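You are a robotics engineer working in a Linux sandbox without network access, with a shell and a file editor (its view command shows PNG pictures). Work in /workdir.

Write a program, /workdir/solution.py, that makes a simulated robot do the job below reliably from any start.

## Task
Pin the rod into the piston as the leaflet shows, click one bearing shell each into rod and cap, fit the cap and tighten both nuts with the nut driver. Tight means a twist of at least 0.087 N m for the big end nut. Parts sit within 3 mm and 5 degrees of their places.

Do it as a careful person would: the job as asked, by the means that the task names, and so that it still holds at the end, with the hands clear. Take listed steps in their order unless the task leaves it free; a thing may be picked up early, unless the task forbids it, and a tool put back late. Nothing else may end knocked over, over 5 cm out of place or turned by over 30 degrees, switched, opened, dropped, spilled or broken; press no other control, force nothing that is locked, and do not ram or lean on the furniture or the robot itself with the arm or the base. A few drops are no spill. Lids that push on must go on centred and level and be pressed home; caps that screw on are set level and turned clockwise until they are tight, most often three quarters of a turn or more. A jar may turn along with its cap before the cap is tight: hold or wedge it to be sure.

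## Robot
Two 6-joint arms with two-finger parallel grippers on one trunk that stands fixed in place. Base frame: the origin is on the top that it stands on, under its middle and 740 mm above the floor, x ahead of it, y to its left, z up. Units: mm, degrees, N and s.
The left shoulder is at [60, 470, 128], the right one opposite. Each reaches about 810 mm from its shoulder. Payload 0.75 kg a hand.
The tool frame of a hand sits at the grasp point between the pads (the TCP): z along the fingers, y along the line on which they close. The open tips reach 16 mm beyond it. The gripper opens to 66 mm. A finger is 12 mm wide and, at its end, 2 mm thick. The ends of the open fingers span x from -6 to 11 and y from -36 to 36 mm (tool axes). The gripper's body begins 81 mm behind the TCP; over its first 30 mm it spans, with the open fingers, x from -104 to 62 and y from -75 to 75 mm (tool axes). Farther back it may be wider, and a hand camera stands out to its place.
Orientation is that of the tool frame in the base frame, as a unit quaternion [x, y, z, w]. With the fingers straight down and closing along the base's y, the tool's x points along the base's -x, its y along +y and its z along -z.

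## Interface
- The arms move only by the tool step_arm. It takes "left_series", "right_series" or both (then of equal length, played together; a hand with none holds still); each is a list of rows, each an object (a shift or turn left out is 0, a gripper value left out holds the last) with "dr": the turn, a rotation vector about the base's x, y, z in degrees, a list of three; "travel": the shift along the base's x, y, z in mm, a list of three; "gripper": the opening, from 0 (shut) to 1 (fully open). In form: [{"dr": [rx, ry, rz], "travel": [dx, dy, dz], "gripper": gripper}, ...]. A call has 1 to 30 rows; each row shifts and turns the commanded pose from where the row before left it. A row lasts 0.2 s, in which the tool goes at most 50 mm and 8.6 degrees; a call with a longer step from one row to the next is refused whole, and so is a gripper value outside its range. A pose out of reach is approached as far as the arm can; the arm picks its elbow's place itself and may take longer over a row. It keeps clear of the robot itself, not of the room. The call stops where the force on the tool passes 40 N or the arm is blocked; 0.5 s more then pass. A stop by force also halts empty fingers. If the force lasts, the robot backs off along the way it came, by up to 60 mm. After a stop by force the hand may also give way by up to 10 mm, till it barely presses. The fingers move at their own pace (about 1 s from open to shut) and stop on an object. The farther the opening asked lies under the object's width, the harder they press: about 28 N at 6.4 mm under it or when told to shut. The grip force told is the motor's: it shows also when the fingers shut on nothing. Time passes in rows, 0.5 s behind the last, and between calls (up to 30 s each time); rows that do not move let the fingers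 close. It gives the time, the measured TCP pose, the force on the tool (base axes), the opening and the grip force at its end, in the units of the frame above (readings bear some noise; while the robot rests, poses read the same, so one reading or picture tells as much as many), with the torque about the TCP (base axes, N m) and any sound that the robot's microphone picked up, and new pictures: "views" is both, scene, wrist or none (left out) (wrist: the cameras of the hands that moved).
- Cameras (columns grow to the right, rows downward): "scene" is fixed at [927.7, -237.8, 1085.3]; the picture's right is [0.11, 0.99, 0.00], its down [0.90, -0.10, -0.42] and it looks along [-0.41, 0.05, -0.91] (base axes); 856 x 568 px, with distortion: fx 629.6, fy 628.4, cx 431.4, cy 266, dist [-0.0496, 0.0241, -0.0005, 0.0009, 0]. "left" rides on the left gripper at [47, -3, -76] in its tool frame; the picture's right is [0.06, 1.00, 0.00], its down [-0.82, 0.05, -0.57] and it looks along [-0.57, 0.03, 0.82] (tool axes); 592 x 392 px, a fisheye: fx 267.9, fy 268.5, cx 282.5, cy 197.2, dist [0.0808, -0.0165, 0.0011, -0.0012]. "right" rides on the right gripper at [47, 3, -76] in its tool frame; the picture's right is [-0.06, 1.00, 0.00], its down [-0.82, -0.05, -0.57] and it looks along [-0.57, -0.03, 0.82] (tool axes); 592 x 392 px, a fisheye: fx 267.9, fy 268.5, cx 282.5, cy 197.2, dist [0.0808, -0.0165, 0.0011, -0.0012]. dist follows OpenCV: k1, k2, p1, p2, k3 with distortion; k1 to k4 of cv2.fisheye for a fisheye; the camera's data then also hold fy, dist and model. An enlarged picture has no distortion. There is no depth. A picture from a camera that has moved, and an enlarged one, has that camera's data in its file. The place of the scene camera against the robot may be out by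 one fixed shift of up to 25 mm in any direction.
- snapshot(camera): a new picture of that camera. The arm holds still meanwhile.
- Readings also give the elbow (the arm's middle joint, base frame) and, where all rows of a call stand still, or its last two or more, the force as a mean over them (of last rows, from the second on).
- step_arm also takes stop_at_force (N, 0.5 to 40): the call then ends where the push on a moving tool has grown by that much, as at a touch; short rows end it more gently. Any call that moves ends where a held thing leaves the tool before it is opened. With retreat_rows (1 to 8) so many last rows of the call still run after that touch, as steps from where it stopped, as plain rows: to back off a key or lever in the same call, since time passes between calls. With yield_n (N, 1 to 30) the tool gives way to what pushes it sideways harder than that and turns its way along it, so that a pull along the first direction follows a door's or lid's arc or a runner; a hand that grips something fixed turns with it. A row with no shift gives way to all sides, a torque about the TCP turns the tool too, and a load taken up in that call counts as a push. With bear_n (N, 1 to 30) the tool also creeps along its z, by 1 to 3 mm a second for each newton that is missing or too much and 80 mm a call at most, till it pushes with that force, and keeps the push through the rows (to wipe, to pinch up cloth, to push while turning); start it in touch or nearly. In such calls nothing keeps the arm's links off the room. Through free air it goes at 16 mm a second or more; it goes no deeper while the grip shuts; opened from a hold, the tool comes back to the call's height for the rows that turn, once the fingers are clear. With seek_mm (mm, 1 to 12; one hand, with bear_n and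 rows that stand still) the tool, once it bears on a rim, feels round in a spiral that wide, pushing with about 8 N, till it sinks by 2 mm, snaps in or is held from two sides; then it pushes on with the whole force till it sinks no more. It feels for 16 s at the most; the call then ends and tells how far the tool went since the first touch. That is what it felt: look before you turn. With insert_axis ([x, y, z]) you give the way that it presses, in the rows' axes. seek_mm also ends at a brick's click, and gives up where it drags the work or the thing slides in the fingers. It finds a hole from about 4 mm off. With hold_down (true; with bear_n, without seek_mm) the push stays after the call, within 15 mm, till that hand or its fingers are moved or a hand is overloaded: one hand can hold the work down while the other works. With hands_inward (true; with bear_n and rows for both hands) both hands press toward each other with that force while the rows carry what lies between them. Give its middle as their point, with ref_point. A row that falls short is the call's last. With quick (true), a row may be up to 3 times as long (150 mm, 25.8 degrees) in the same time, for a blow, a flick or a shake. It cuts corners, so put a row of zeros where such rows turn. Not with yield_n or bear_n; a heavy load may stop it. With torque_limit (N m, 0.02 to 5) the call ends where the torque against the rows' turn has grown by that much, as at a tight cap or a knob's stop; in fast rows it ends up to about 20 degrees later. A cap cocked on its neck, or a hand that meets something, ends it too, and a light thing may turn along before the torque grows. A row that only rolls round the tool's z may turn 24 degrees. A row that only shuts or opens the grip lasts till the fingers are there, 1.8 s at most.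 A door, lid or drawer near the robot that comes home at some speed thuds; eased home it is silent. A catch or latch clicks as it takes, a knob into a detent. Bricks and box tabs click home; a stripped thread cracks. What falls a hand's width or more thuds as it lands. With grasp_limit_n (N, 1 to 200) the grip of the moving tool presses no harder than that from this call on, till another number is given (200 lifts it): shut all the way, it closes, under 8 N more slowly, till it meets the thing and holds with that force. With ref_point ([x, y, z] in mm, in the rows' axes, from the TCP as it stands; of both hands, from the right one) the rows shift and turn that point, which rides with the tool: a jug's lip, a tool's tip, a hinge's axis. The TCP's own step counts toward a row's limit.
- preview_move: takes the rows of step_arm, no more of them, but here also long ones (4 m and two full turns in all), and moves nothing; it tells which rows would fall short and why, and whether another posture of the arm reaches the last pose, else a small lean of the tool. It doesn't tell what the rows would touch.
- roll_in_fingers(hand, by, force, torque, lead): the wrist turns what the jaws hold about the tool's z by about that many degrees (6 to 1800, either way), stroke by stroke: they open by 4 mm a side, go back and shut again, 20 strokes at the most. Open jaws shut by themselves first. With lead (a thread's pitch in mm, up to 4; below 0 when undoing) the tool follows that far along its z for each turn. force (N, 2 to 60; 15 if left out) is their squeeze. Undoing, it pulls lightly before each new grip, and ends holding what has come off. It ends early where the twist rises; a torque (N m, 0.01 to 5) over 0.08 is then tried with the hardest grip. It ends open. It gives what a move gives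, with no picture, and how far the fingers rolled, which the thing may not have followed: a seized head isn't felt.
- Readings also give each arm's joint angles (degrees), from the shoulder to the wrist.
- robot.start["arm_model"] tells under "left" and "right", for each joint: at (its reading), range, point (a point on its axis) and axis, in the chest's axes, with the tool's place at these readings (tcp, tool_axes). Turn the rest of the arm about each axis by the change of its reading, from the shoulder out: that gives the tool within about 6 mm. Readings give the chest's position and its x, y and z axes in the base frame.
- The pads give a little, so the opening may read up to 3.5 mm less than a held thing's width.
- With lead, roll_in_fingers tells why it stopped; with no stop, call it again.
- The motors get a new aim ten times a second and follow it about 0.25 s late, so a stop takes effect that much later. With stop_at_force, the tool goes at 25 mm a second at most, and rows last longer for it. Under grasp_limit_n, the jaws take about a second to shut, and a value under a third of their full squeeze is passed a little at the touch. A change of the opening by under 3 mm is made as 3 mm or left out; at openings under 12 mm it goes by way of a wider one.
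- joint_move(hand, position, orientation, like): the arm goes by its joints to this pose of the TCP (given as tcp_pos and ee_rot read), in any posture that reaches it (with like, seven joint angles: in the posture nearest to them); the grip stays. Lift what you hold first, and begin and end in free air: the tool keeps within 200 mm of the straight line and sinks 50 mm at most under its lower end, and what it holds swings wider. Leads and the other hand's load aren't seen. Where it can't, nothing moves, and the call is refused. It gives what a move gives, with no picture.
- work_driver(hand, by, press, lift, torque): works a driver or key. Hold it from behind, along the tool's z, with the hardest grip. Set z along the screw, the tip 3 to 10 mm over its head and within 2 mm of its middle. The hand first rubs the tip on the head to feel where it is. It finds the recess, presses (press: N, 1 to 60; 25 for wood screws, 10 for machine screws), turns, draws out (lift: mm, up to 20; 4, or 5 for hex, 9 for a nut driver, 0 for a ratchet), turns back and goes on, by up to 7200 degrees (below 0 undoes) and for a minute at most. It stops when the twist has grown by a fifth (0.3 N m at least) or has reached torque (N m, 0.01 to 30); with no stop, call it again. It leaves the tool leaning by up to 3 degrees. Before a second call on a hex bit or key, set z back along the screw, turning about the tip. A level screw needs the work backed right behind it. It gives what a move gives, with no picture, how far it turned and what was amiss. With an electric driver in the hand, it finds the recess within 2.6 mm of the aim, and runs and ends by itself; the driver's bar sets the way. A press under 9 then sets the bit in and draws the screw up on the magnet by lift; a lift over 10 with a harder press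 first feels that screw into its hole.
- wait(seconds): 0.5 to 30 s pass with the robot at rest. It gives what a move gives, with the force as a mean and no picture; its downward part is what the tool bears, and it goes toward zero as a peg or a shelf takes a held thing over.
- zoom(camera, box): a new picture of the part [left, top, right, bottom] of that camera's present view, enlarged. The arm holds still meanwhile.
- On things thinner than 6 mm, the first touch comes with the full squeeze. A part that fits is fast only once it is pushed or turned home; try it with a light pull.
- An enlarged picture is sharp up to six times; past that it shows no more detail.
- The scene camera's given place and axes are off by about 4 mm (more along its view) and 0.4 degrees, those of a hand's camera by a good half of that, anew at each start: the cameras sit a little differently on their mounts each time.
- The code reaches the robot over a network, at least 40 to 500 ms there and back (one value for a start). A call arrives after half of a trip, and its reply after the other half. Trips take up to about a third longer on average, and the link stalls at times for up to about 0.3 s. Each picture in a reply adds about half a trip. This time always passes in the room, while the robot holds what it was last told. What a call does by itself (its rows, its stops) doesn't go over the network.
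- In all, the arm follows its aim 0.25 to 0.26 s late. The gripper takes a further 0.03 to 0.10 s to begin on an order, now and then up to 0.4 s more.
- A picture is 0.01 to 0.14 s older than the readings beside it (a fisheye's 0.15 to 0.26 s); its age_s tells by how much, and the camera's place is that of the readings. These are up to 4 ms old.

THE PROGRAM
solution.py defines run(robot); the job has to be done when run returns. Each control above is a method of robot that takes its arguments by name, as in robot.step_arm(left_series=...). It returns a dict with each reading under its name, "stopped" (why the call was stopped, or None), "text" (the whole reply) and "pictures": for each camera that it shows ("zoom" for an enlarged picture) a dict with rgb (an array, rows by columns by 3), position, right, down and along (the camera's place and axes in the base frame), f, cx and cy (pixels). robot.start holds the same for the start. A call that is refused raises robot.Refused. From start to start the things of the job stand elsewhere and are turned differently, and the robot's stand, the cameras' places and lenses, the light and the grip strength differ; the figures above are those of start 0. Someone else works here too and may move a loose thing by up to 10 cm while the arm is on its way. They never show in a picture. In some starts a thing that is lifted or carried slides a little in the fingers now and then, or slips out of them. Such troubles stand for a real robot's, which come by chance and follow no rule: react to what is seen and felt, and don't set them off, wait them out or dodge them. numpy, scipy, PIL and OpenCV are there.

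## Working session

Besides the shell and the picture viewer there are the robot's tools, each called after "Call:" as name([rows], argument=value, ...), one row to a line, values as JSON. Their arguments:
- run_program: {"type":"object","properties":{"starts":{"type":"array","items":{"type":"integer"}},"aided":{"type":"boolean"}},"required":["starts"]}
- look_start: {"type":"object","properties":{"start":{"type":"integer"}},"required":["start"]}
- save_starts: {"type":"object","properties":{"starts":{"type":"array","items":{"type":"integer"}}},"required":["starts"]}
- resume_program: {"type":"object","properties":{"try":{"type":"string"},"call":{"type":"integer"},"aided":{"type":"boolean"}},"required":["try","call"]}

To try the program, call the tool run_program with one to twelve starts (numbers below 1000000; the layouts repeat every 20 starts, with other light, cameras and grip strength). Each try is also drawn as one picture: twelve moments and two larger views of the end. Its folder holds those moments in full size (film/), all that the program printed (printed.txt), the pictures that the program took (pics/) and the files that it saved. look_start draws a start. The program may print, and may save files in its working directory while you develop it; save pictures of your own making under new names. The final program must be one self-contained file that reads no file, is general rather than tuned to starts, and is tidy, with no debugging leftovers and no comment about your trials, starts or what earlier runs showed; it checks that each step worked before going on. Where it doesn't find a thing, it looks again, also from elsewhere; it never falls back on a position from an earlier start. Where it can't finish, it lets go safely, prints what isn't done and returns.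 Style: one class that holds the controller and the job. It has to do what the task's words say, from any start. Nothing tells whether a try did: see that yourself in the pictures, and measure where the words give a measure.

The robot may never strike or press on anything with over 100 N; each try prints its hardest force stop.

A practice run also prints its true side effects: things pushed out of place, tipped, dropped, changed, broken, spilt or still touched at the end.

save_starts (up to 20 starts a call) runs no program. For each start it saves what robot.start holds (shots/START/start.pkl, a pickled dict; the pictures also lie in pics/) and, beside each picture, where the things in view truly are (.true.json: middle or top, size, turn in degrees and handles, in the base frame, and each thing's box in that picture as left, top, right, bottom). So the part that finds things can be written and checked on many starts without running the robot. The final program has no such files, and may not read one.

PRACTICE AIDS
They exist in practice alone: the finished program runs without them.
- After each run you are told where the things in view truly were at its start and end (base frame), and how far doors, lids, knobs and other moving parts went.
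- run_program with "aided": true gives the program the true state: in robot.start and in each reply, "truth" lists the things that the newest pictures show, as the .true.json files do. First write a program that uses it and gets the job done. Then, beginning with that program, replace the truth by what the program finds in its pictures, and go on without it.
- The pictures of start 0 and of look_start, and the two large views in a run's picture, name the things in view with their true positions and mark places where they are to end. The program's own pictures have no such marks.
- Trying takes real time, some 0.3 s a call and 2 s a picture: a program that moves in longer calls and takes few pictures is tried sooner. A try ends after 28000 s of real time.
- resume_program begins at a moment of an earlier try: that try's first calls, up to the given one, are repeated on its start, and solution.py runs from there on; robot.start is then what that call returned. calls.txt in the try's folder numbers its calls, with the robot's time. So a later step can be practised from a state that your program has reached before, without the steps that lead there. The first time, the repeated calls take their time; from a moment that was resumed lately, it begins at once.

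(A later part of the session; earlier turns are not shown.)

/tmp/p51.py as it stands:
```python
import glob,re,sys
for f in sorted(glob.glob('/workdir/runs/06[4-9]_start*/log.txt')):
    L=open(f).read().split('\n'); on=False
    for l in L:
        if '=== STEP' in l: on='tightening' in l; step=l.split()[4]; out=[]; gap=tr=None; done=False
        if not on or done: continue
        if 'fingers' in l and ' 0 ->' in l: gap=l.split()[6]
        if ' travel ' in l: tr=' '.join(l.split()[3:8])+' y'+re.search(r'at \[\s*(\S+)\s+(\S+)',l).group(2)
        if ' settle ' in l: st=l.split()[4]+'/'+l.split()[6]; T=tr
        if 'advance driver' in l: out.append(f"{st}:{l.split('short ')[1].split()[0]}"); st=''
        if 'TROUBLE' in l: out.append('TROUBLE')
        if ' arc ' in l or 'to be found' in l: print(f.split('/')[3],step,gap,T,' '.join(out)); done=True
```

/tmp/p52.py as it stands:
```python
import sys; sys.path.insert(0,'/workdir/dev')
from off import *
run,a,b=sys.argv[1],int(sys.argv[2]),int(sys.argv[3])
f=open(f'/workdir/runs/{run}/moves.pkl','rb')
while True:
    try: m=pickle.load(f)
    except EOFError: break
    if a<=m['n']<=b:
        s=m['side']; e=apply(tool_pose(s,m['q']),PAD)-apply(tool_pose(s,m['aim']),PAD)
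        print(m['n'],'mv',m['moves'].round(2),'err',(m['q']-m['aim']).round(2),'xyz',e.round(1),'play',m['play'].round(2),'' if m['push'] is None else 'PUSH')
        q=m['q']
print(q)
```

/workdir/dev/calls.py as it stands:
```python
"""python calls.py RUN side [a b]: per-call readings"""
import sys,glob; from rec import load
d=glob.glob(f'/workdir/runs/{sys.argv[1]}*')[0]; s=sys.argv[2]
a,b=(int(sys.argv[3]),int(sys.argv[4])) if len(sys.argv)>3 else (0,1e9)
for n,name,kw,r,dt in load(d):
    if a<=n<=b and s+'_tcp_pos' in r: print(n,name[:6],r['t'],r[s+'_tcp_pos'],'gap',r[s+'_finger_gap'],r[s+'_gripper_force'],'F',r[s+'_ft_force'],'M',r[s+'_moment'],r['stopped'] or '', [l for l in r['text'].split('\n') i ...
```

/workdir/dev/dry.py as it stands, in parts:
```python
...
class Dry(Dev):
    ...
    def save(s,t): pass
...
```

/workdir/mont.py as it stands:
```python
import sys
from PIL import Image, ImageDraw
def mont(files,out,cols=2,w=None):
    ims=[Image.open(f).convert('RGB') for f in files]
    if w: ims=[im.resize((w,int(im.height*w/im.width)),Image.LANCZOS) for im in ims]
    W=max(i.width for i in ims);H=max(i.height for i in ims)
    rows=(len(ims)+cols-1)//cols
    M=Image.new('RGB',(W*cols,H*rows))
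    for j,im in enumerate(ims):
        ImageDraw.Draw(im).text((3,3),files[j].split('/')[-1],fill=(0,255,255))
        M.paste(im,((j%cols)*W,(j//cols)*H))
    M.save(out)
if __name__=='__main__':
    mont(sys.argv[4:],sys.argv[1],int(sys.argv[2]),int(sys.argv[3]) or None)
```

```bash
cd /workdir; grep -E "=== STEP|TROUBLE|SOUND|STOP|FAIL|located|NONE|choose" runs/068_start70/log.txt | cut -c1-220 | head -50; echo; grep -n "" runs/068_start70/log.txt | sed -n 14,75p | cut -c1-200
```

```text
[0 t0] === STEP 0 finding the parts
[30 t52] === STEP 1 turning the piston's open side to the robot
[30 t52] choose piston ls 21.5 4.2 tilt 56 head -29 x [-0.49  0.27 -0.83] at [-25. -24.  72.] 0.1s
[51 t81] STOP stopped (left hand): the force on the tool passed its limit at 40 N (the readings are from after the stop); the commanded pose is now the measured one
[51 t81] TROUBLE Unfinished('the left hand met something') check:1225 < move:1635 < move:49 < glide:1646 < lift:2017
[87 t153] located piston [-2.56 -6.69 12.88 -9.84  4.7   7.56]
[87 t153] choose piston ls 29.7 58 tilt 70 head -85 x [-0.13  0.34 -0.93] at [-1. 23. 74.] 0.1s
[88 t173] TROUBLE Unfinished('there is no free way for the left arm') check:1225 < travel:1775 < travel:60 < grasp:1864 < fetch:2117
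[93 t175] choose piston ls 47.8 58 tilt 70 head -85 x [-0.13  0.34 -0.93] at [-1. 23. 74.] 0.1s
[101 t198] look left FAIL board:0.78/263 piston:0.52/62 0.4s
[119 t219] choose piston ls 17.1 58 tilt 60 head -83 x [-0.17  0.48 -0.86] at [  0.  22. 100.] 0.0s
[119 t219] TROUBLE Unfinished('there is no free way for the left arm') check:1225 < travel:1775 < travel:60 < put_down:1981 < stand:2009
[152 t293] located piston [-4.23 -2.33  8.79 -4.35 12.12 16.51]
[152 t293] choose piston ls 23.6 58 tilt 63 head -80 x [-0.31  0.39 -0.87] at [ 3. 22. 72.] 0.1s
[177 t343] TROUBLE Unfinished('there is no free way for the left arm') check:1225 < travel:1775 < travel:60 < put_down:1981 < stand:2009
[213 t422] located piston [-5.12  6.65 13.15 11.07  6.78 16.23]
[213 t422] choose piston ls 48.0 58 tilt 58 head -76 x [-0.23  0.48 -0.85] at [-1. 15. 79.] 0.1s
[232 t478] STOP stopped (left hand): the force on the tool passed its limit at 40 N (the readings are from after the stop); the commanded pose is now the measured one
[232 t478] TROUBLE Unfinished('the left hand met something') check:1225 < move:1635 < move:49 < glide:1646 < lift:2017
[256 t510] located piston [-0.36  5.48 12.5   9.11 -0.58 12.91]
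[256 t510] choose piston NONE 0.0 0.1s
[285 t569] choose piston ls 17.1 58 tilt 63 head -84 x [-0.04  0.46 -0.89] at [-3. 14. 90.] 0.0s
[285 t569] TROUBLE Unfinished('there is no free way for the left arm') check:1225 < travel:1775 < travel:60 < put_down:1981 < stand:2009
[318 t644] located piston [  9.9    5.38  13.54   7.67 -17.76   8.3 ]
[318 t644] choose piston rs 33.4 4.2 tilt 69 head 36 x [-0.25 -0.26 -0.93] at [-38.  15.  77.] 0.1s
[337 t690] choose piston rs 17.2 18 tilt 23 head 24 x [ 0.14 -0.98 -0.11] at [-31.   5. 100.] 0.0s
[337 t690] TROUBLE Unfinished('there is no free way for the right arm') check:1225 < travel:1775 < travel:60 < put_down:1981 < stand:2009
[358 t729] located piston [ 5.24  6.69 13.01  9.56 -8.97  6.01]
[358 t729] choose piston rs 52.0 4.2 tilt 67 head 37 x [-0.35 -0.19 -0.92] at [-32.  16.  83.] 0.1s
[364 t762] look left FAIL board:0.50/89 piston:0.44/7 0.4s
[366 t762] look left FAIL board:0.78/146 piston:0.31/11 0.4s
[372 t771] look left FAIL board:0.94/101 0.4s
[374 t771] look left FAIL board:0.93/101 0.4s
[388 t789] look left FAIL board:1.00/21 0.3s
[391 t789] look left FAIL board:1.00/21 0.4s
[394 t795] choose piston NONE 0.0 0.0s
[394 t795] TROUBLE Unfinished('there is no free way for the left arm') check:1225 < travel:1775 < travel:60 < put_down:1981 < lay_aside:1995
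[394 t795] === STEP 2 setting the rod into the piston
[394 t795] === STEP 3 putting the pin in
[394 t795] === STEP 4 pushing the pin home
[394 t795] === STEP 5 clicking a shell into the rod
[394 t795] === STEP 6 clicking a shell into the cap
[394 t795] === STEP 7 fitting the cap
[394 t795] === STEP 8 starting the nut 2
[394 t795] === STEP 9 starting the nut 1
[394 t795] === STEP 10 tightening the nut 2
[394 t795] === STEP 11 tightening the nut 1
[394 t795] === STEP 12 putting the driver back
[394 t795] TROUBLE Unfinished('there is no free way for the left arm') check:1225 < travel:1775 < travel:60 < put_down:1981 < lay_aside:1995

14:[13 t25] travel left tilt 23 head -47 x [-0.61  0.69 -0.39] at [-93. 138. 196.] 0.0s
15:[15 t27] look left ok board:0.87/539 cap:0.90/57 driver:1.00/42 piston:0.87/99 shell 1:1.00/21 0.0s
16:[16 t31] travel left tilt 11 head -41 x [-0.86  0.48 -0.18] at [-245.  421.  334.] 0.0s
17:[17 t34] travel right tilt 16 head 36 x [-0.77 -0.58 -0.27] at [-130. -141.  279.] 0.0s
18:[19 t35] look right ok board:0.91/653 shell 2:1.00/44 rod:0.91/153 piston:0.77/84 pin:0.65/20 shell 1:0.94/29 0.7s
19:[19 t35]       right [ 8.02 13.79 -6.13  0.67 -2.49 -0.11]
20:[20 t38] travel right tilt 17 head 38 x [-0.96 -0.11 -0.25] at [-129. -104.  253.] 0.0s
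21:[22 t40] look right ok board:0.91/630 cap:0.75/49 shell 2:0.88/37 rod:0.90/164 piston:0.82/118 driver:0.90/9 pin:0.82/23 shell 1:1.00/6 0.0s
22:[23 t42] travel right tilt 18 head -4 x [-0.85 -0.45 -0.27] at [-124.  -80.  224.] 0.0s
23:[25 t44] look right ok board:0.90/728 cap:0.86/18 shell 2:0.85/33 rod:0.88/212 piston:0.85/148 pin:0.69/9 shell 1:0.96/22 0.0s
24:[26 t46] travel right tilt 17 head 3 x [-0.96 -0.04 -0.29] at [-112.  -63.  208.] 0.0s
25:[28 t47] look right ok board:0.91/688 cap:0.85/76 shell 2:1.00/20 rod:0.81/134 piston:0.83/173 driver:0.95/20 pin:0.73/24 shell 1:1.00/8 0.0s
26:[29 t52] travel right tilt 12 head 22 x [-0.89 -0.41 -0.21] at [-252. -283.  338.] 0.0s
27:[30 t52] checkpoint s1
28:[30 t52] === STEP 1 turning the piston's open side to the robot
29:[30 t52] choose piston ls 21.5 4.2 tilt 56 head -29 x [-0.49  0.27 -0.83] at [-25. -24.  72.] 0.1s
30:[31 t58] travel left tilt 56 head -29 x [-0.49  0.27 -0.83] at [-53.  -9.  94.] 0.1s
31:[33 t60] look left ok board:0.83/588 piston:0.84/350 pin:0.71/22 shell 1:0.94/29 0.2s
32:[33 t60]       left camera [ 0.56  0.81  2.86 -0.    0.   -0.  ]
33:[33 t60]       left [-2.37  3.51 -1.5  -0.6   0.13  0.21]
34:[35 t62] look left ok board:0.95/181 piston:0.72/488 0.4s
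35:[35 t62]       left camera [-0.62  0.65 -0.87 -0.05  0.   -0.02]
36:[35 t62]       left [ 0.25  0.5   1.28  0.05  0.   -0.02]
37:[38 t65] look left ok board:0.86/147 piston:0.76/451 0.1s
38:[40 t68] settle left 0.45 in 2
39:[46 t75] settle left 0.53 in 5
40:[47 t76] fingers left 0 -> 3.8 force 33.1
41:[51 t81] STOP stopped (left hand): the force on the tool passed its limit at 40 N (the readings are from after the stop); the commanded pose is now the measured one
42:[51 t81] TROUBLE Unfinished('the left hand met something') check:1225 < move:1635 < move:49 < glide:1646 < lift:2017
43:[54 t84] advance piston to [-2.45  1.07 13.28] short -4.3 off [ 0.69 -0.85  4.36 -0.19 -0.36 -0.14]
44:[55 t86] advance piston to [-1.72  0.18 22.63] short -3.0 off [-0.44 -1.49  3.01 -0.39  0.19  0.01]
45:[56 t87] advance piston to [-2.15 -1.32 30.63] short -4.5 off [ 0.52 -1.98  4.48 -0.57 -0.24 -0.06]
46:[57 t88] advance piston to [-1.6  -3.3  40.11] short -1.9 off [ 0.49  0.01  1.93  0.02 -0.06  0.05]
47:[58 t89] advance piston to [-1.11 -3.27 47.04] short 4.4 off [-0.69 -0.03 -4.37  0.07  0.27 -0.2 ]
48:[59 t90] advance piston to [-1.81 -3.34 50.67] short 0.5 off [ 1.14 -0.41 -0.51 -0.18 -0.2   0.06]
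49:[60 t91] advance piston to [-0.67 -3.76 55.16] short 0.2 off [ 0.47 -0.11 -0.17 -0.02  0.01 -0.12]
50:[61 t92] advance piston to [-0.2  -3.88 59.98] short 0.5 off [-1.04 -0.18 -0.48  0.04  0.14  0.02]
51:[62 t93] advance piston to [-1.24 -4.05 64.51] short 4.5 off [-0.29  0.14 -4.46  0.31  0.01 -0.24]
52:[63 t95] advance piston to [-1.56 -3.97 68.05] short 6.4 off [-1.93  0.17 -6.43 -0.05  0.56  0.38]
53:[65 t97] fingers left 12 -> 12.5 force 0.1
54:[67 t104] travel left tilt 11 head -42 x [-0.86  0.48 -0.18] at [-251.  421.  333.] 0.1s
55:[69 t104] look scene ok board:0.93/1214 0.0s
56:[69 t104] follow_board [ 0.11  0.37  0.   -0.   -0.   -0.01]
57:[71 t113] travel right tilt 43 head 27 x [-0.33  0.94  0.11] at [-88. -11. 163.] 0.0s
58:[73 t114] look right ok board:0.90/740 rod:0.97/103 pin:0.75/27 shell 1:0.91/21 0.1s
59:[73 t114]       right [ 0.7   0.71  0.45  0.08 -0.07 -0.01]
60:[75 t114] rediscover piston False  5.9s
61:[75 t114] inspect piston [-3. -4. 98.]
62:[76 t130] travel right tilt 46 head 6 x [ 0.23 -0.96  0.13] at [-101.  -57.  131.] 0.1s
63:[78 t132] look right ok cap:0.85/69 board:0.90/595 driver:0.89/34 0.1s
64:[78 t132]       right [-0.71  0.06 -0.06 -0.21 -0.33 -0.13]
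65:[79 t132] rediscover piston False  0.2s
66:[80 t132] rediscover piston False  0.1s
67:[81 t141] travel right tilt 12 head 22 x [-0.89 -0.41 -0.21] at [-250. -283.  339.] 0.1s
68:[83 t152] travel right tilt 34 head 46 x [-0.61  0.79  0.1 ] at [-86. -21. 198.] 0.0s
69:[85 t153] look right ok board:0.91/662 rod:0.90/108 pin:0.59/19 shell 1:0.93/27 0.1s
70:[87 t153] rediscover piston True [  1.72  -2.52 -48.75  -9.5    3.79   7.67] 13.0s
71:[87 t153] located piston [-2.56 -6.69 12.88 -9.84  4.7   7.56]
72:[87 t153] choose piston ls 29.7 58 tilt 70 head -85 x [-0.13  0.34 -0.93] at [-1. 23. 74.] 0.1s
73:[88 t173] travel right tilt 12 head 22 x [-0.88 -0.41 -0.22] at [-251. -284.  340.] 0.0s
74:[88 t173] TROUBLE Unfinished('there is no free way for the left arm') check:1225 < travel:1775 < travel:60 < grasp:1864 < fetch:2117
75:[92 t175] look scene ok board:0.93/1227 0.0s
```

```bash
cd /workdir; grep -n "STEP 10" -A110 runs/068_start67/log.txt | grep -v "      " | cut -c1-190
```

```text
496:[783 t1124] === STEP 10 tightening the nut 2
497-[783 t1124] choose driver ld 3.8 30.5 tilt 55 head 60 x [-0.29 -0.5  -0.82] at [ 18. 277.  80.] 0.1s
498-[784 t1132] travel right tilt 11 head 33 x [-0.91 -0.37 -0.19] at [-252. -384.  339.] 0.0s
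499-[785 t1138] travel left tilt 55 head 60 x [-0.29 -0.5  -0.82] at [  1. 247. 103.] 0.1s
500-[787 t1139] look left ok driver:0.78/72 board:0.87/183 0.0s
501-[789 t1141] look left ok driver:0.75/95 board:0.92/225 0.0s
503-[792 t1144] look left ok driver:0.75/94 board:0.90/222 0.1s
505-[795 t1147] settle left 0.33 in 3
506-[796 t1149] fingers left 0 -> 26.8 force 33.5
507-[802 t1154] look left ok driver:0.75/133 board:0.97/146 0.0s
508-[803 t1158] travel left tilt 55 head -17 x [-0.56  0.14 -0.82] at [ -3.  36. 281.] 0.1s
509-[806 t1160] look left scene FAIL cap:0.94/382 driver:0.50/111 rod:0.85/227 board:0.92/599 1.0s
512-[808 t1160] look scene ok board:0.94/1354 0.0s
513-[808 t1160] follow_board [-0.03 -0.11 -0.01  0.    0.   -0.01]
514-[809 t1160] rediscover driver True [-0.39 -0.6  -1.45 -1.67  1.02 -0.16] 0.8s
515-[809 t1160]    offset driver [-0.39 -0.6  -1.45 -1.67  1.02 -0.16]
516-[809 t1160]    offset cap [ 0.03 -0.11  0.   -0.    0.    0.01]
517-[809 t1160] look left scene ok cap:0.95/388 driver:0.85/193 rod:0.70/181 board:0.92/601 0.2s
519-[809 t1160]    offset driver [ 1.47 -0.37 11.6  -1.31 -0.09 -0.18]
520-[813 t1167] look left scene ok cap:0.92/437 board:0.93/609 rod:0.87/232 driver:0.78/181 nut 2:0.91/91 0.2s
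522-[813 t1167]    offset driver [ 1.41 -0.16  4.64  0.21  0.37 -0.65]
523-[817 t1174] settle left 0.24 in 4
524-[818 t1174] advance driver to [  0.57  33.02 199.14] short 5.6 off [ 0.28  0.62  5.59  0.33 -0.6   0.08]
525-[821 t1176] look left scene ok cap:0.92/485 driver:0.80/200 rod:0.87/230 board:0.94/609 0.2s
526-[821 t1176]    offset driver [ 0.25  0.46  5.65  0.29 -0.56  0.06]
527-[821 t1176]    offset driver [ 0.25  0.46  1.15  0.29 -0.56  0.06]
528-[822 t1178] choose driver ld 1.7 30.5 tilt 57 head -17 x [-0.53  0.13 -0.84] at [ -4.  36. 279.] 0.0s
529-[822 t1178]    offset driver [ 0.8  -0.4   4.67  0.12 -0.59 -0.05]
530-[826 t1180] look left scene ok cap:0.91/459 board:0.94/608 rod:0.88/236 driver:0.81/195 nut 2:0.94/81 0.2s
532-[826 t1180]    offset driver [-1.08  0.27  3.72 -0.12  0.26  1.1 ]
533-[832 t1189] settle left 0.35 in 6
534-[833 t1190] advance driver to [  0.53  33.02 199.24] short 5.4 off [-0.21  0.27  5.41  0.41 -0.44  0.19]
535-[836 t1191] look left scene ok cap:0.91/485 driver:0.81/199 rod:0.88/233 board:0.93/599 0.2s
536-[836 t1191]    offset driver [-0.36  0.56  5.55  0.41 -0.38  0.13]
537-[836 t1191]    offset driver [-0.36  0.56  1.05  0.41 -0.38  0.13]
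538-[837 t1193] choose driver ld 1.7 30.5 tilt 57 head -17 x [-0.52  0.14 -0.84] at [ -4.  36. 278.] 0.0s
539-[837 t1193]    offset driver [ 0.12  0.57  4.37  0.6  -0.58  0.18]
540-[841 t1196] look left scene ok cap:0.90/385 board:0.93/603 rod:0.87/223 driver:0.82/189 nut 2:0.96/96 0.2s
541-[841 t1196]    offset driver [-0.19  1.08  7.36  0.14 -0.14 -0.32]
542-[842 t1199] settle left 0.33 in 1
543-[843 t1200] advance driver to [  0.43  33.07 199.27] short 5.4 off [ 0.2   0.37  5.44  0.46 -0.45 -0.19]
544-[846 t1201] look left scene ok cap:0.90/478 driver:0.77/188 rod:0.88/235 board:0.94/606 0.2s
545-[846 t1201]    offset driver [ 0.08  0.22  5.56  0.44 -0.4   0.02]
546-[846 t1201]    offset driver [ 0.08  0.22  1.06  0.44 -0.4   0.02]
547-[847 t1204] choose driver ld 1.7 30.5 tilt 57 head -17 x [-0.53  0.14 -0.83] at [ -5.  36. 277.] 0.0s
548-[847 t1204]    offset driver [-0.29 -0.5   3.28  0.19 -0.1  -0.05]
549-[851 t1206] look left scene ok cap:0.91/458 board:0.93/601 rod:0.88/234 driver:0.81/198 nut 2:0.92/85 0.2s
550-[851 t1206]    offset driver [ 0.57 -0.22  3.76 -0.06  0.05 -0.46]
551-[861 t1218] settle left 0.37 in 10
552-[862 t1220] advance driver to [  0.54  33.03 199.25] short 5.4 off [-0.03  0.27  5.4   0.08 -0.6   0.26]
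553-[865 t1221] look left scene ok cap:0.91/480 driver:0.79/197 rod:0.88/235 board:0.94/601 0.2s
554-[865 t1221]    offset driver [-0.17  0.3   5.48  0.1  -0.54  0.42]
555-[865 t1221]    offset driver [-0.17  0.3   0.98  0.1  -0.54  0.42]
556-[866 t1223] choose driver ld 1.7 30.5 tilt 57 head -17 x [-0.53  0.12 -0.84] at [ -4.  37. 277.] 0.0s
557-[866 t1223]    offset driver [ 0.02  0.28  3.02  0.22 -0.72  0.4 ]
558-[870 t1225] look left scene ok cap:0.90/394 board:0.94/606 rod:0.87/226 driver:0.83/195 nut 2:0.97/93 0.2s
559-[870 t1225]    offset driver [ 0.48 -0.4   6.68  0.05 -0.12 -0.25]
560-[880 t1238] settle left 0.36 in 10
561-[881 t1239] advance driver to [  0.6   33.04 199.33] short 5.5 off [ 0.11  1.78  5.47  0.51 -0.13 -0.11]
562-[884 t1240] look left scene ok cap:0.91/478 driver:0.79/194 rod:0.87/230 board:0.93/596 0.2s
564-[884 t1240]    offset driver [-0.05  1.05  5.49  0.71 -0.13  0.18]
565-[884 t1240]    offset driver [-0.05  1.05  0.99  0.71 -0.13  0.18]
566-[885 t1242] choose driver ld 1.7 30.5 tilt 57 head -16 x [-0.53  0.14 -0.83] at [ -3.  35. 279.] 0.0s
567-[885 t1242]    offset driver [ 0.31  0.31  4.81  0.53  0.13 -0.02]
568-[889 t1245] look left scene ok cap:0.91/400 board:0.94/600 rod:0.88/226 driver:0.85/202 nut 2:0.92/87 0.2s
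569-[889 t1245]    offset driver [ 0.02  0.82  5.2  -0.22 -0.18  0.5 ]
570-[899 t1257] settle left 0.25 in 10
571-[900 t1258] advance driver to [  0.87  32.95 199.24] short 5.5 off [ 0.08  0.38  5.53  0.32 -0.5   0.14]
572-[903 t1260] look left scene ok cap:0.91/478 driver:0.82/205 rod:0.87/228 board:0.93/598 0.2s
573-[903 t1260]    offset driver [-0.01  0.29  5.61  0.2  -0.43  0.02]
574-[903 t1260]    offset driver [-0.01  0.29  1.11  0.2  -0.43  0.02]
575-[904 t1262] choose driver ld 1.7 30.5 tilt 57 head -17 x [-0.53  0.13 -0.84] at [ -3.  36. 279.] 0.0s
576-[904 t1262]    offset driver [ 0.11  0.59  4.63  0.39 -0.67  0.15]
577-[908 t1264] look left scene ok cap:0.91/406 board:0.93/601 rod:0.87/225 driver:0.81/186 nut 2:0.97/94 0.2s
578-[908 t1264]    offset driver [ 0.33 -0.61  6.46 -0.    0.06 -0.32]
579-[912 t1271] settle left 0.25 in 4
580-[913 t1272] advance driver to [  0.84  33.04 199.26] short 5.5 off [-0.04  0.58  5.48  0.38 -0.22 -0.17]
581-[916 t1273] look left scene ok cap:0.90/476 driver:0.80/201 rod:0.85/222 board:0.93/599 0.2s
582-[916 t1273]    offset driver [-0.07  0.29  5.53  0.39 -0.28 -0.04]
583-[916 t1273]    offset driver [-0.07  0.29  1.03  0.39 -0.28 -0.04]
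584-[917 t1275] choose driver ld 1.7 30.5 tilt 57 head -17 x [-0.53  0.13 -0.84] at [ -4.  36. 278.] 0.1s
585-[917 t1275]    offset driver [ 0.29  0.04  4.37  0.49 -0.51 -0.05]
586-[921 t1278] look left scene ok cap:0.90/403 board:0.93/603 rod:0.86/220 driver:0.83/194 nut 2:0.90/86 0.2s
588-[921 t1278]    offset driver [ 0.32  0.11  5.7  -0.16 -0.13  0.6 ]
589-[927 t1286] settle left 0.16 in 6
590-[928 t1287] advance driver to [  0.82  32.97 199.22] short 5.6 off [-0.38  0.64  5.64  0.41 -0.27 -0.1 ]
591-[931 t1288] look left scene ok cap:0.91/471 driver:0.81/199 rod:0.87/229 board:0.94/600 0.2s
592-[931 t1288]    offset driver [-0.2   0.56  5.6   0.55 -0.34  0.13]
593-[931 t1288]    offset driver [-0.2   0.56  1.1   0.55 -0.34  0.13]
594-[932 t1291] TROUBLE Unfinished('the driver does not go onto the nut 2') seat_driver:2641 < tighten:2652 < logged:70
595-[936 t1292] look scene ok board:0.95/1358 0.0s
596-[936 t1292] follow_board [-0.05 -0.24 -0.    0.   -0.   -0.04]
597-[937 t1292] choose driver ld 1.7 30.5 tilt 57 head -17 x [-0.53  0.15 -0.84] at [ -4.  37. 279.] 0.0s
598-[937 t1292]    offset driver [-1.63 -0.01  5.37  0.65  0.25  0.11]
599-[941 t1297] look left scene ok cap:0.90/457 board:0.93/604 rod:0.86/226 driver:0.83/200 nut 2:0.86/68 0.2s
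600-[941 t1297]    offset driver [ 0.81  0.12  2.77 -0.   -0.09 -0.24]
601-[945 t1303] settle left 0.37 in 4
602-[946 t1304] advance driver to [  0.87  33.01 199.33] short 5.4 off [-0.49  0.91  5.46  0.38 -0.06  0.06]
603-[949 t1306] look left scene ok cap:0.92/481 driver:0.81/200 rod:0.85/223 board:0.93/604 0.2s
604-[949 t1306]    offset driver [-0.38  0.9   5.57  0.39 -0.12  0.12]
605-[949 t1306]    offset driver [-0.38  0.9   1.07  0.39 -0.12  0.12]
606-[950 t1308] choose driver ld 1.7 30.5 tilt 57 head -17 x [-0.53  0.14 -0.84] at [ -4.  36. 278.] 0.1s
```

```bash
cd /workdir; python /tmp/p51.py | grep ^068 | cut -c1-300; grep "advance driver" runs/068_start67/log.txt | awk '{for(i=1;i<=NF;i++) if($i=="short") printf "%s ",$(i+1)}'; echo; ls runs/068_start67/look_08[1-4]*; python mont.py pics/m.png 2 900 runs/068_start67/look_0813_left.jpg runs/068_start67/look_0813_scene.jpg runs/068_start67/look_0821_left.jpg runs/068_start67/look_0821_scene.jpg runs/068_start67/look_0841_left.jpg runs/068_start67/look_0841_scene.jpg
```

```text
068_start53 10 26.8 left tilt 55 head -17 y34. 0.22/8:-0.2 :1.3
068_start53 11 26.8 left tilt 57 head -63 y-25. 0.29/6:5.5 0.35/2:4.4 0.34/2:0.7 :1.0
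068_start60 10 26.9 left tilt 57 head -15 y30. 0.30/8:5.2 0.37/6:0.4 :0.8
068_start60 11 26.9 left tilt 57 head -69 y-24. 0.21/8:0.4 :1.2
068_start61 10 26.9 left tilt 55 head -17 y27. 0.20/8:0.7 :1.1
068_start61 11 26.9 left tilt 55 head -63 y-24. 0.59/10:4.2 0.05/3:0.7 :1.0
068_start62 10 26.9 left tilt 56 head -16 y34. 0.24/6:0.8 :1.1
068_start62 11 26.9 left tilt 66 head -67 y-22. 0.51/10:3.1 0.40/8:1.3 :3.3
5.6 5.4 5.4 5.4 5.5 5.5 5.5 5.6 5.4 5.7 5.6 5.5 5.5 5.8 5.1 5.4 5.4 5.3 5.5 5.5 5.7 5.7 5.6 5.2 5.7 5.5 5.7 5.5 5.7 5.5 5.5 5.5 5.5 5.7 5.5 5.5 5.4 5.6 5.5 5.3 5.7 5.6 5.6 5.5 5.7 5.5 5.7 5.5 5.7 5.4 5.5 5.4 5.5 5.4 5.7 5.5 5.4 5.4 5.5 5.7 5.5 5.6 5.4 5.7 -0.4 2.0 
runs/068_start67/look_0813_left.jpg
runs/068_start67/look_0813_scene.jpg
runs/068_start67/look_0821_left.jpg
runs/068_start67/look_0821_scene.jpg
runs/068_start67/look_0826_left.jpg
runs/068_start67/look_0826_scene.jpg
runs/068_start67/look_0836_left.jpg
runs/068_start67/look_0836_scene.jpg
runs/068_start67/look_0841_left.jpg
runs/068_start67/look_0841_scene.jpg
runs/068_start67/look_0846_left.jpg
runs/068_start67/look_0846_scene.jpg
```

View /workdir/pics/m.png

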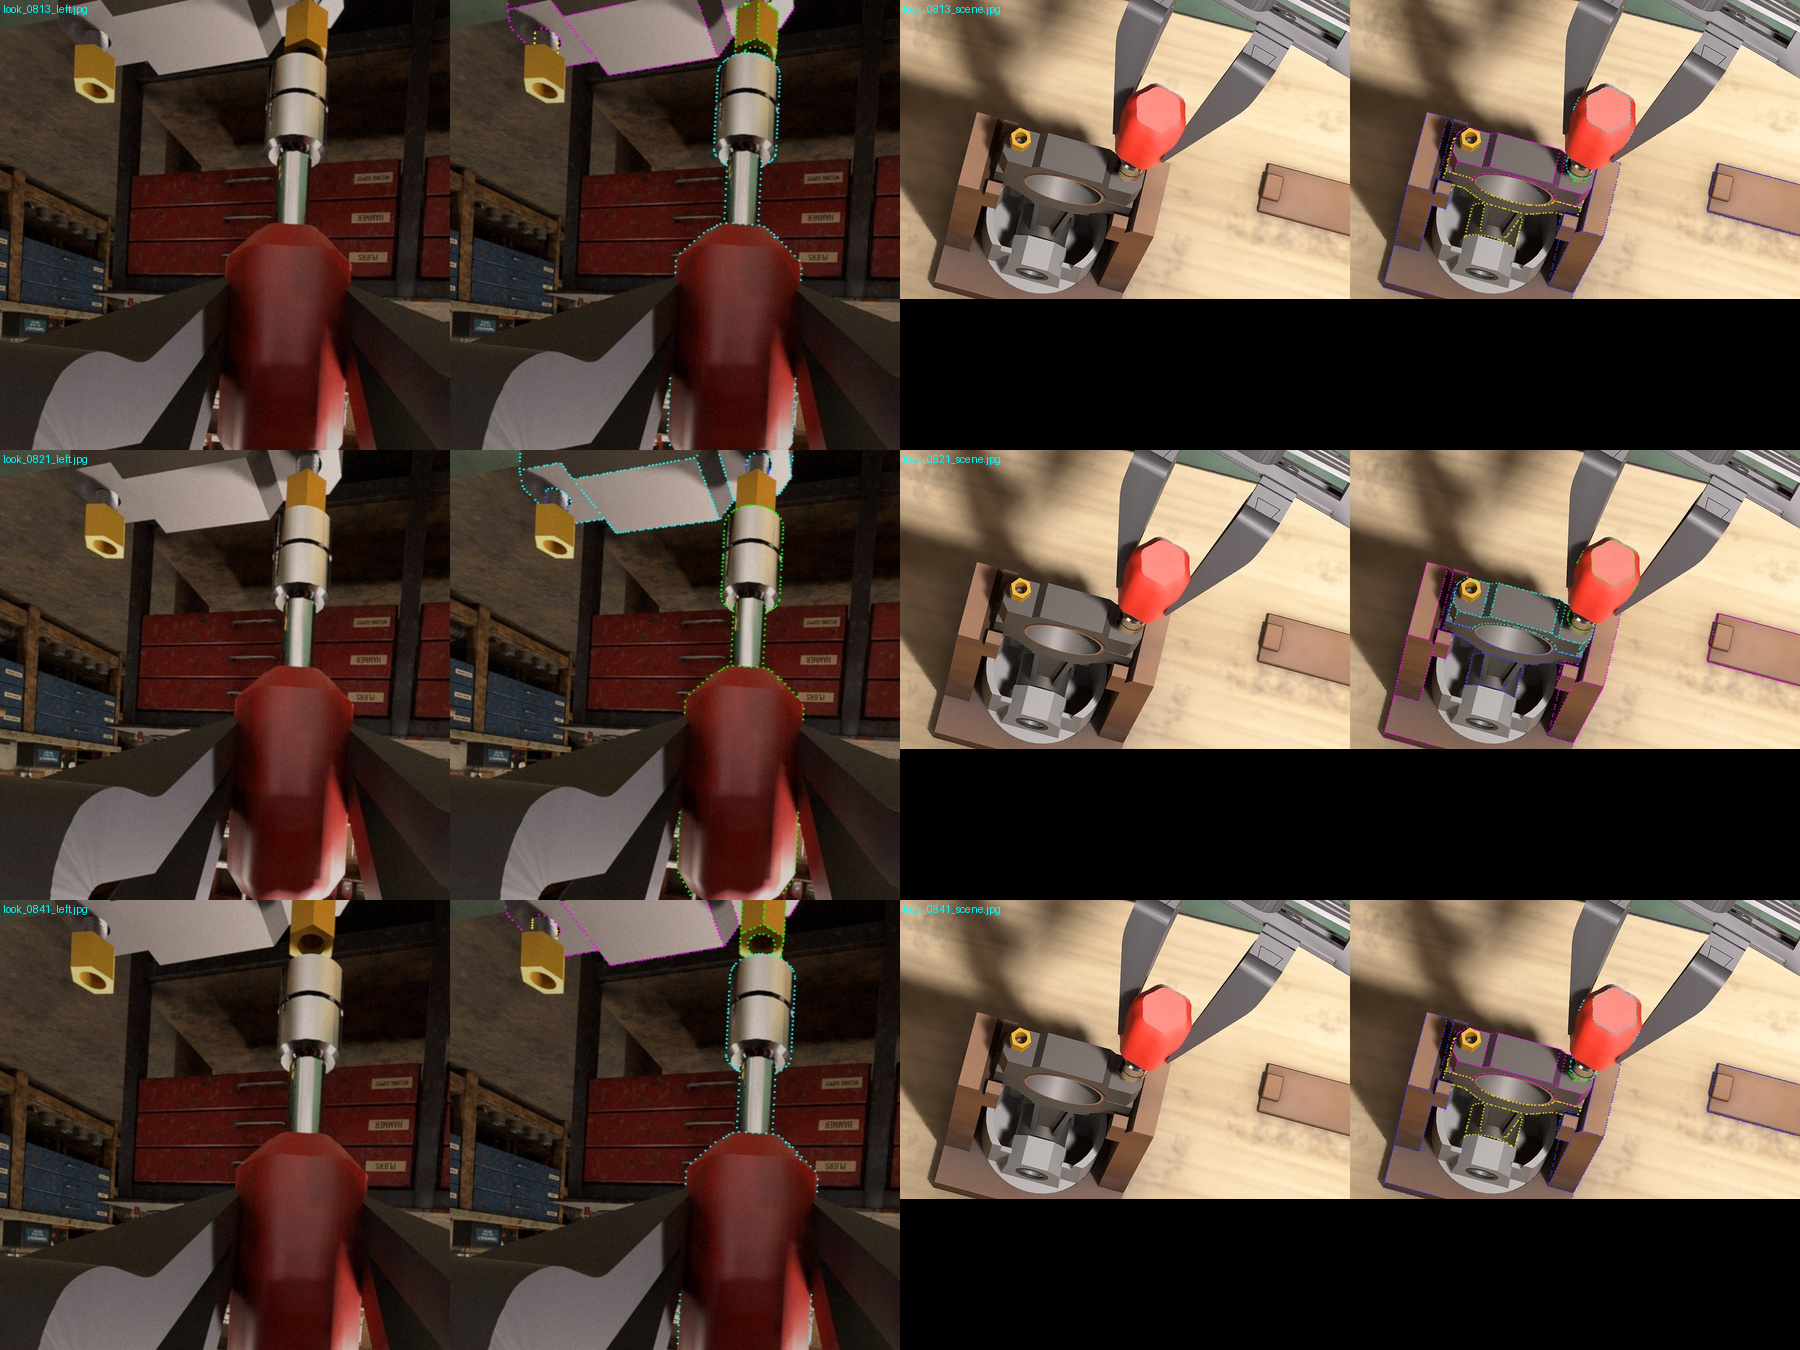

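```bash
cd /workdir; python - <<'E'
from PIL import Image
out=Image.new('RGB',(1800,1350))
for r,n in enumerate(('0821','0836','0846')):
    a=Image.open(f'runs/068_start67/look_{n}_scene.jpg'); w,h=a.size; w//=2
    b=Image.open(f'runs/068_start67/look_{n}_left.jpg'); W,H=b.size; W//=2
    for c in (0,1):
        out.paste(a.crop((c*w+w*0.45,h*0.42,c*w+w*0.63,h*0.42+w*0.18)).resize((450,450),Image.LANCZOS),(450*c,450*r))
        out.paste(b.crop((c*W+W*0.52,0,c*W+W*0.85,W*0.33)).resize((450,450),Image.LANCZOS),(900+450*c,450*r))
out.save('pics/m.png'); print(a.size,b.size)
E
sed -n 509,522p runs/068_start67/log.txt | cut -c1-150
```

```text
(1712, 569) (1184, 592)
[806 t1160] look left scene FAIL cap:0.94/382 driver:0.50/111 rod:0.85/227 board:0.92/599 1.0s
[806 t1160]       driver [-0.11 -0.03  0.69 -0.19  0.15  0.25]
[806 t1160]       rod [ 0.36  1.12  0.03 -0.74  0.   -0.05]
[808 t1160] look scene ok board:0.94/1354 0.0s
[808 t1160] follow_board [-0.03 -0.11 -0.01  0.    0.   -0.01]
[809 t1160] rediscover driver True [-0.39 -0.6  -1.45 -1.67  1.02 -0.16] 0.8s
[809 t1160]    offset driver [-0.39 -0.6  -1.45 -1.67  1.02 -0.16]
[809 t1160]    offset cap [ 0.03 -0.11  0.   -0.    0.    0.01]
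[809 t1160] look left scene ok cap:0.95/388 driver:0.85/193 rod:0.70/181 board:0.92/601 0.2s
[809 t1160]       rod [ 0.38  1.08  0.04 -0.33  0.04 -0.08]
[809 t1160]    offset driver [ 1.47 -0.37 11.6  -1.31 -0.09 -0.18]
[813 t1167] look left scene ok cap:0.92/437 board:0.93/609 rod:0.87/232 driver:0.78/181 nut 2:0.91/91 0.2s
[813 t1167]       nut 2 [ 0.01 -0.01  0.04 -0.    0.01  0.68]
[813 t1167]    offset driver [ 1.41 -0.16  4.64  0.21  0.37 -0.65]
```

View /workdir/pics/m.png

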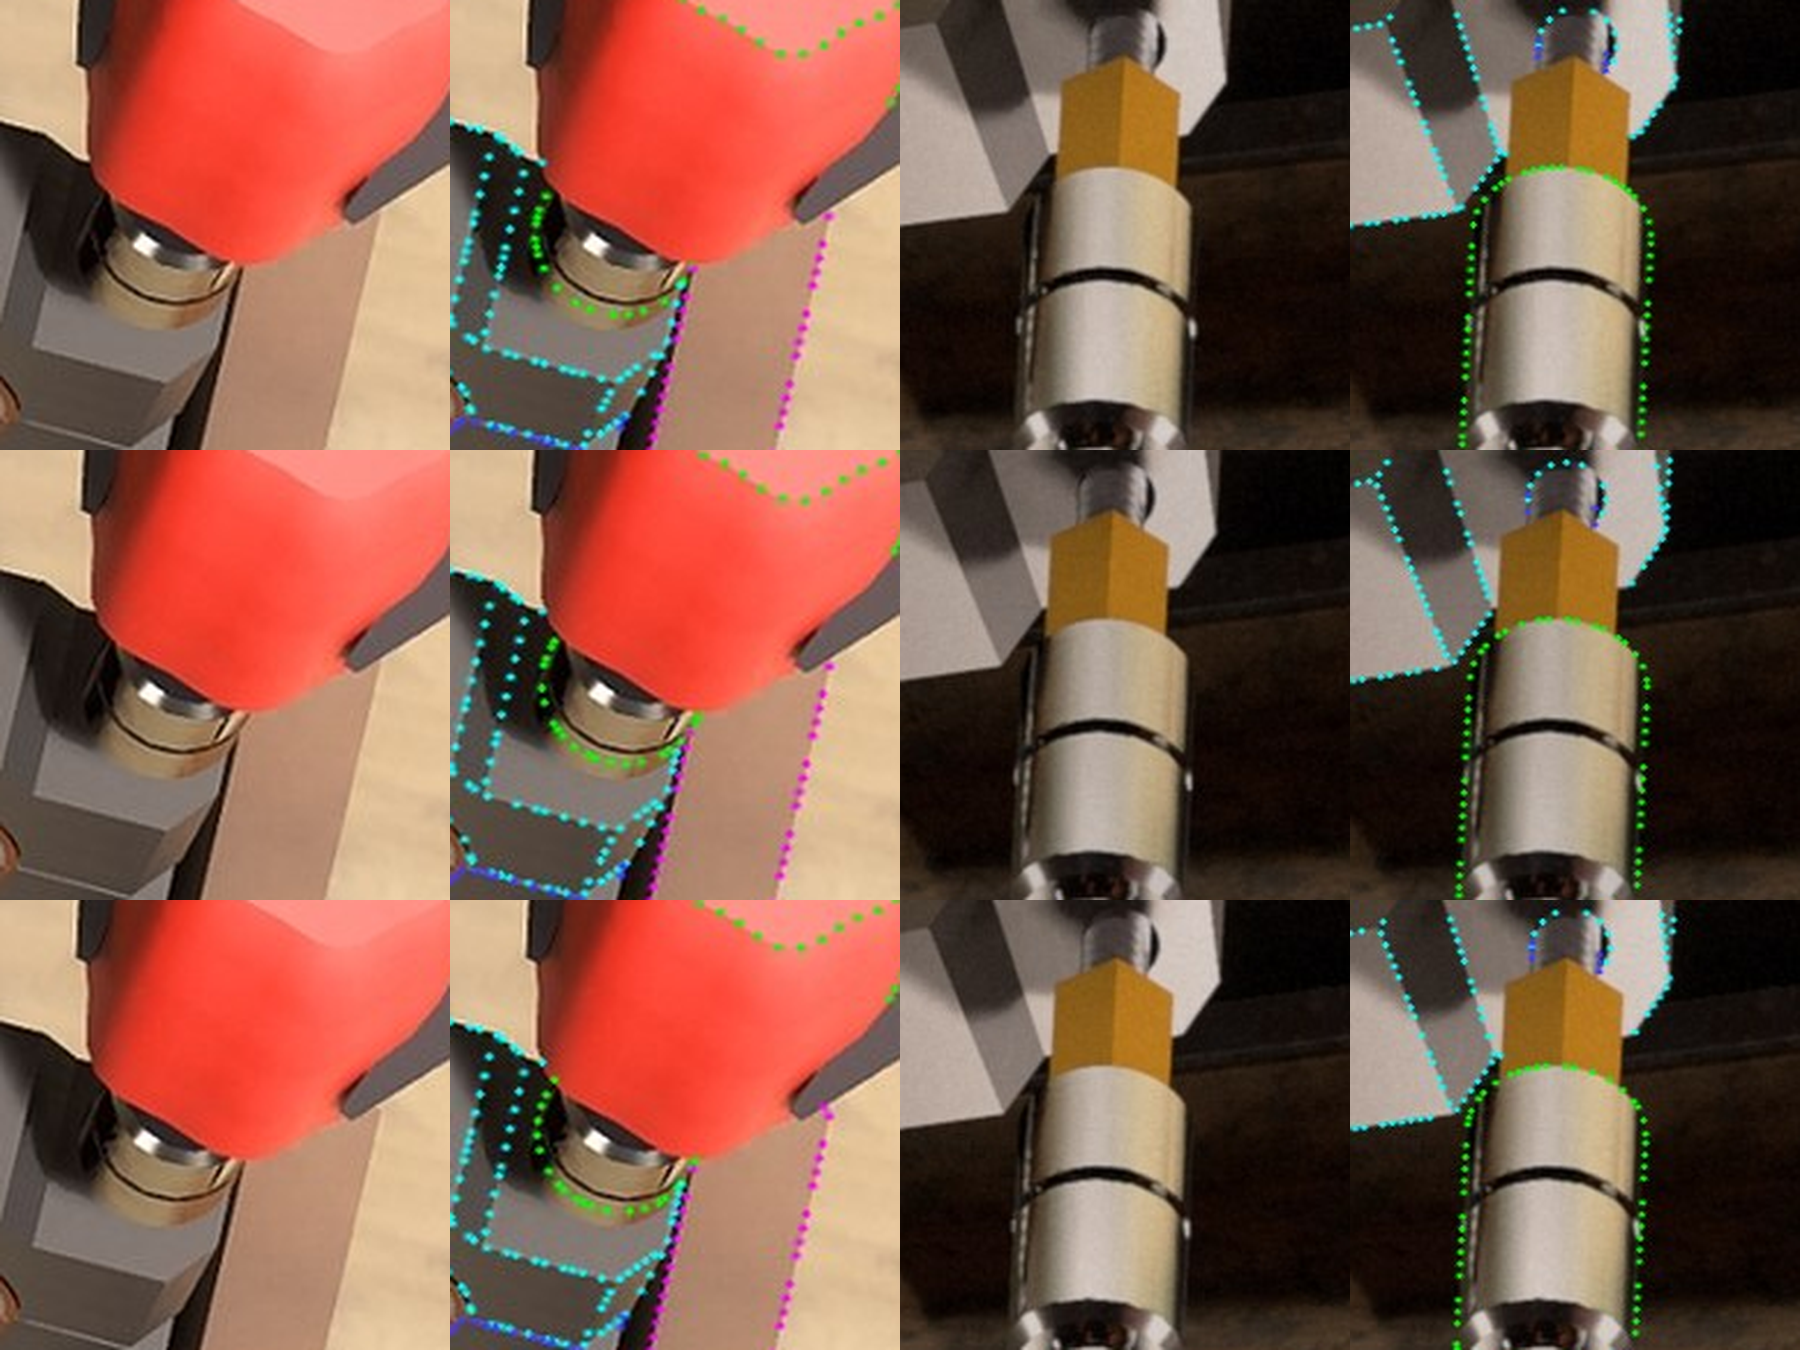

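```bash
cd /workdir/dev; python calls.py 068_start70 left 44 66 | cut -c1-220; python /tmp/p52.py 068_start70 44 66 | cut -c1-220; cd ..; ls runs/068_start70/film | head -20; python mont.py pics/m.png 2 900 runs/068_start70/look_0035_left.jpg runs/068_start70/look_0038_left.jpg runs/068_start70/look_0069_scene.jpg runs/068_start70/look_0073_right.jpg
```

```text
44 joint_ 72.9 [520.7, -101.5, 76.0] gap 12.5 0.1 F [-8.4, 12.3, 0.9] M [-0.03, -0.11, -0.11]  []
45 joint_ 74.0 [518.5, -99.4, 75.3] gap 12.5 0.1 F [9.6, -18.0, -4.3] M [0.0, 0.13, 0.1]  []
46 joint_ 75.2 [521.3, -100.3, 75.2] gap 12.5 0.0 F [-7.3, 13.1, 1.7] M [0.01, -0.09, -0.09]  []
47 step_a 76.5 [522.4, -100.2, 75.8] gap 3.8 33.1 F [-6.2, 10.8, 1.3] M [-0.09, -0.1, -0.23]  []
48 joint_ 77.7 [522.5, -100.6, 79.2] gap 3.8 33.5 F [8.9, -11.6, -8.2] M [-0.19, 0.05, -0.06]  []
49 joint_ 78.8 [522.6, -100.4, 80.6] gap 3.8 32.7 F [8.3, -10.6, -11.3] M [-0.29, -0.15, -0.27]  []
50 joint_ 79.9 [522.9, -100.2, 86.1] gap 3.4 32.6 F [9.6, -15.5, -13.0] M [-0.27, -0.11, -0.23]  []
51 joint_ 81.2 [519.8, -99.4, 80.9] gap 3.4 33.2 F [-7.3, 12.6, -1.8] M [-0.16, -0.12, -0.16] stopped (left hand): the force on the tool passed its limit at 40 N (the readings are from after the stop); the commanded pose
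52 joint_ 82.3 [520.3, -100.2, 84.2] gap 3.4 33.0 F [2.9, -6.7, -2.9] M [0.11, 0.31, 0.19]  []
53 joint_ 83.4 [520.5, -100.2, 84.2] gap 3.4 32.9 F [6.2, -9.3, -3.6] M [0.03, 0.29, 0.18]  []
54 joint_ 84.5 [520.8, -100.8, 93.5] gap 3.4 33.0 F [4.6, -9.0, -7.2] M [0.09, 0.02, 0.1]  []
55 joint_ 85.6 [520.8, -101.7, 101.7] gap 3.4 32.7 F [3.9, -3.9, -8.8] M [-0.18, -0.06, -0.14]  []
56 joint_ 86.7 [521.1, -102.8, 111.3] gap 3.4 32.9 F [13.5, -23.9, -6.6] M [0.07, 0.26, 0.18]  []
57 joint_ 87.8 [521.6, -102.7, 118.2] gap 3.4 33.1 F [9.2, -14.8, -7.4] M [0.15, 0.12, 0.13]  []
58 joint_ 88.9 [521.2, -102.6, 118.9] gap 3.4 33.1 F [6.9, -8.5, -9.8] M [-0.12, -0.1, -0.08]  []
59 joint_ 90.1 [522.1, -102.7, 126.4] gap 3.4 33.2 F [4.4, -7.2, -9.1] M [-0.08, -0.07, -0.1]  []
60 joint_ 91.2 [522.7, -102.6, 131.2] gap 3.4 33.4 F [3.8, -5.5, -9.2] M [-0.12, -0.09, -0.09]  []
61 joint_ 92.3 [522.0, -102.8, 135.8] gap 3.4 32.7 F [-1.0, 0.1, 0.0] M [0.17, 0.28, 0.19]  []
62 joint_ 93.4 [521.6, -102.9, 136.2] gap 3.4 33.1 F [-9.3, 15.2, -5.4] M [-0.03, -0.05, -0.08]  []
63 joint_ 94.6 [520.6, -102.6, 138.0] gap 3.4 33.2 F [-10.2, 16.8, -7.3] M [-0.14, 0.01, -0.1]  []
64 joint_ 95.7 [520.3, -101.6, 137.4] gap 3.4 33.0 F [-8.0, 11.5, -4.7] M [-0.14, -0.1, -0.1]  []
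65 step_a 97.0 [520.7, -102.2, 138.2] gap 12.5 0.1 F [0.8, -1.9, -0.7] M [0.04, 0.16, 0.16]  []
66 joint_ 98.4 [493.9, -90.2, 162.0] gap 12.5 0.0 F [10.1, -16.7, -1.0] M [0.09, 0.17, 0.1]  []
44 mv [ 0.08  0.44 -0.72 -0.35 -0.09  0.24] err [-0.02 -0.01 -0.08 -0.01 -0.23  0.41] xyz [-0.2 -1.1  1.1] play [ 0.    0.07 -0.02 -0.02 -0.03  0.  ] 
45 mv [-0.1  -0.92  1.61  0.74 -0.15 -1.28] err [-0.03  0.2  -0.21 -0.09  0.15  0.13] xyz [-0.1 -0.1 -1.3] play [ 0.    0.09 -0.03 -0.02 -0.02  0.  ] 
46 mv [ 0.15  0.72 -1.31 -0.64  0.22  0.76] err [ 0.06 -0.07  0.19  0.21 -0.28 -0.13] xyz [0.5 0.  0.2] play [-0.    0.09 -0.04 -0.01 -0.01 -0.  ] 
48 mv [-0.   -0.3  -0.38 -0.64  0.51  0.78] err [-0.    0.33 -0.38 -0.19  0.05  0.42] xyz [ 0.1 -0.6 -1.7] play [-0.    0.09 -0.04 -0.01 -0.01 -0.  ] PUSH
49 mv [ 0.   -0.58 -0.44 -0.85  0.77  0.96] err [-0.01  0.56  0.12  0.44 -0.28 -0.49] xyz [-0.1  0.  -7. ] play [-0.    0.29  0.12 -0.02  0.01  0.01] 
50 mv [ 0.02 -1.09 -0.66 -1.29  1.09  1.46] err [ 0.02  1.09 -0.64 -0.41  0.16  0.26] xyz [ 0.1 -0.3 -9.9] play [-0.    0.29  0.12 -0.02  0.01  0.01] 
54 mv [-0.   -0.25 -0.47 -0.6   0.56  0.75] err [-0.01 -0.26 -0.08  0.11 -0.08  0.13] xyz [ 0.2 -0.7  4.4] play [-0.    0.28  0.12 -0.02  0.01  0.01] PUSH
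55 mv [-0.   -0.22 -0.53 -0.61  0.58  0.77] err [-0.    0.01 -0.63 -0.72  0.31  0.44] xyz [-0.2 -1.   3.2] play [-0.    0.28  0.12 -0.02  0.01  0.01] PUSH
56 mv [-0.   -0.18 -0.61 -0.6   0.63  0.77] err [-0.01 -0.15 -0.32 -0.06 -0.14 -0.06] xyz [ 0.2 -1.4  4.7] play [-0.    0.28  0.12 -0.02  0.01  0.01] PUSH
57 mv [-0.   -0.14 -0.69 -0.61  0.66  0.78] err [ 0.01  0.08 -0.5  -0.18  0.34  0.31] xyz [0.5 0.1 1.9] play [-0.    0.27  0.11 -0.02  0.01  0.01] PUSH
58 mv [-0.   -0.1  -0.77 -0.6   0.7   0.79] err [ 0.04  0.04  0.59 -0.12 -0.49 -0.06] xyz [-0.6 -0.1 -4.4] play [-0.    0.27  0.11 -0.02  0.01  0.01] PUSH
59 mv [-0.   -0.12 -1.29 -0.95  1.16  1.25] err [ 0.03  0.13  0.    0.35 -0.31 -0.37] xyz [ 0.9 -0.3 -0.4] play [-0.    0.27  0.11 -0.02  0.01  0.01] PUSH
60 mv [-0.   -0.04 -0.88 -0.6   0.76  0.79] err [ 0.07  0.04 -0.04 -0.19 -0.12  0.23] xyz [ 0.4 -0.1 -0.2] play [-0.    0.27  0.11 -0.02  0.01  0.01] PUSH
61 mv [-0.    0.   -0.96 -0.59  0.79  0.8 ] err [-0.07 -0.01  0.03 -0.08  0.13 -0.02] xyz [-0.9 -0.2 -0.5] play [-0.    0.26  0.11 -0.02  0.01  0.01] PUSH
62 mv [-0.    0.05 -1.04 -0.59  0.83  0.8 ] err [-0.01  0.03  0.74  0.25 -0.55 -0.12] xyz [-0.5 -0.3 -4.6] play [-0.    0.26  0.11 -0.02  0.01  0.01] PUSH
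63 mv [-0.    0.12 -1.75 -0.94  1.38  1.29] err [-0.09  0.12  0.68  0.24 -0.19 -0.99] xyz [-1.2  0.1 -6.2] play [-0.    0.26  0.11 -0.02  0.01  0.01] PUSH
66 mv [ -1.33 -10.3   15.84   4.66  -3.81  -6.33] err [-0.26 -0.02 -0.51  0.09  0.42  0.18] xyz [-1.7 -1.7  3.6] play [-0.09  0.13  0.19 -0.03  0.    0.03] 
[-59.12  46.84  46.73  40.48  40.91 -52.12]
00_0s.png
01_44s.png
02_87s.png
03_141s.png
04_227s.png
05_352s.png
06_451s.png
07_533s.png
08_600s.png
09_719s.png
10_772s.png
11_832s.png
```

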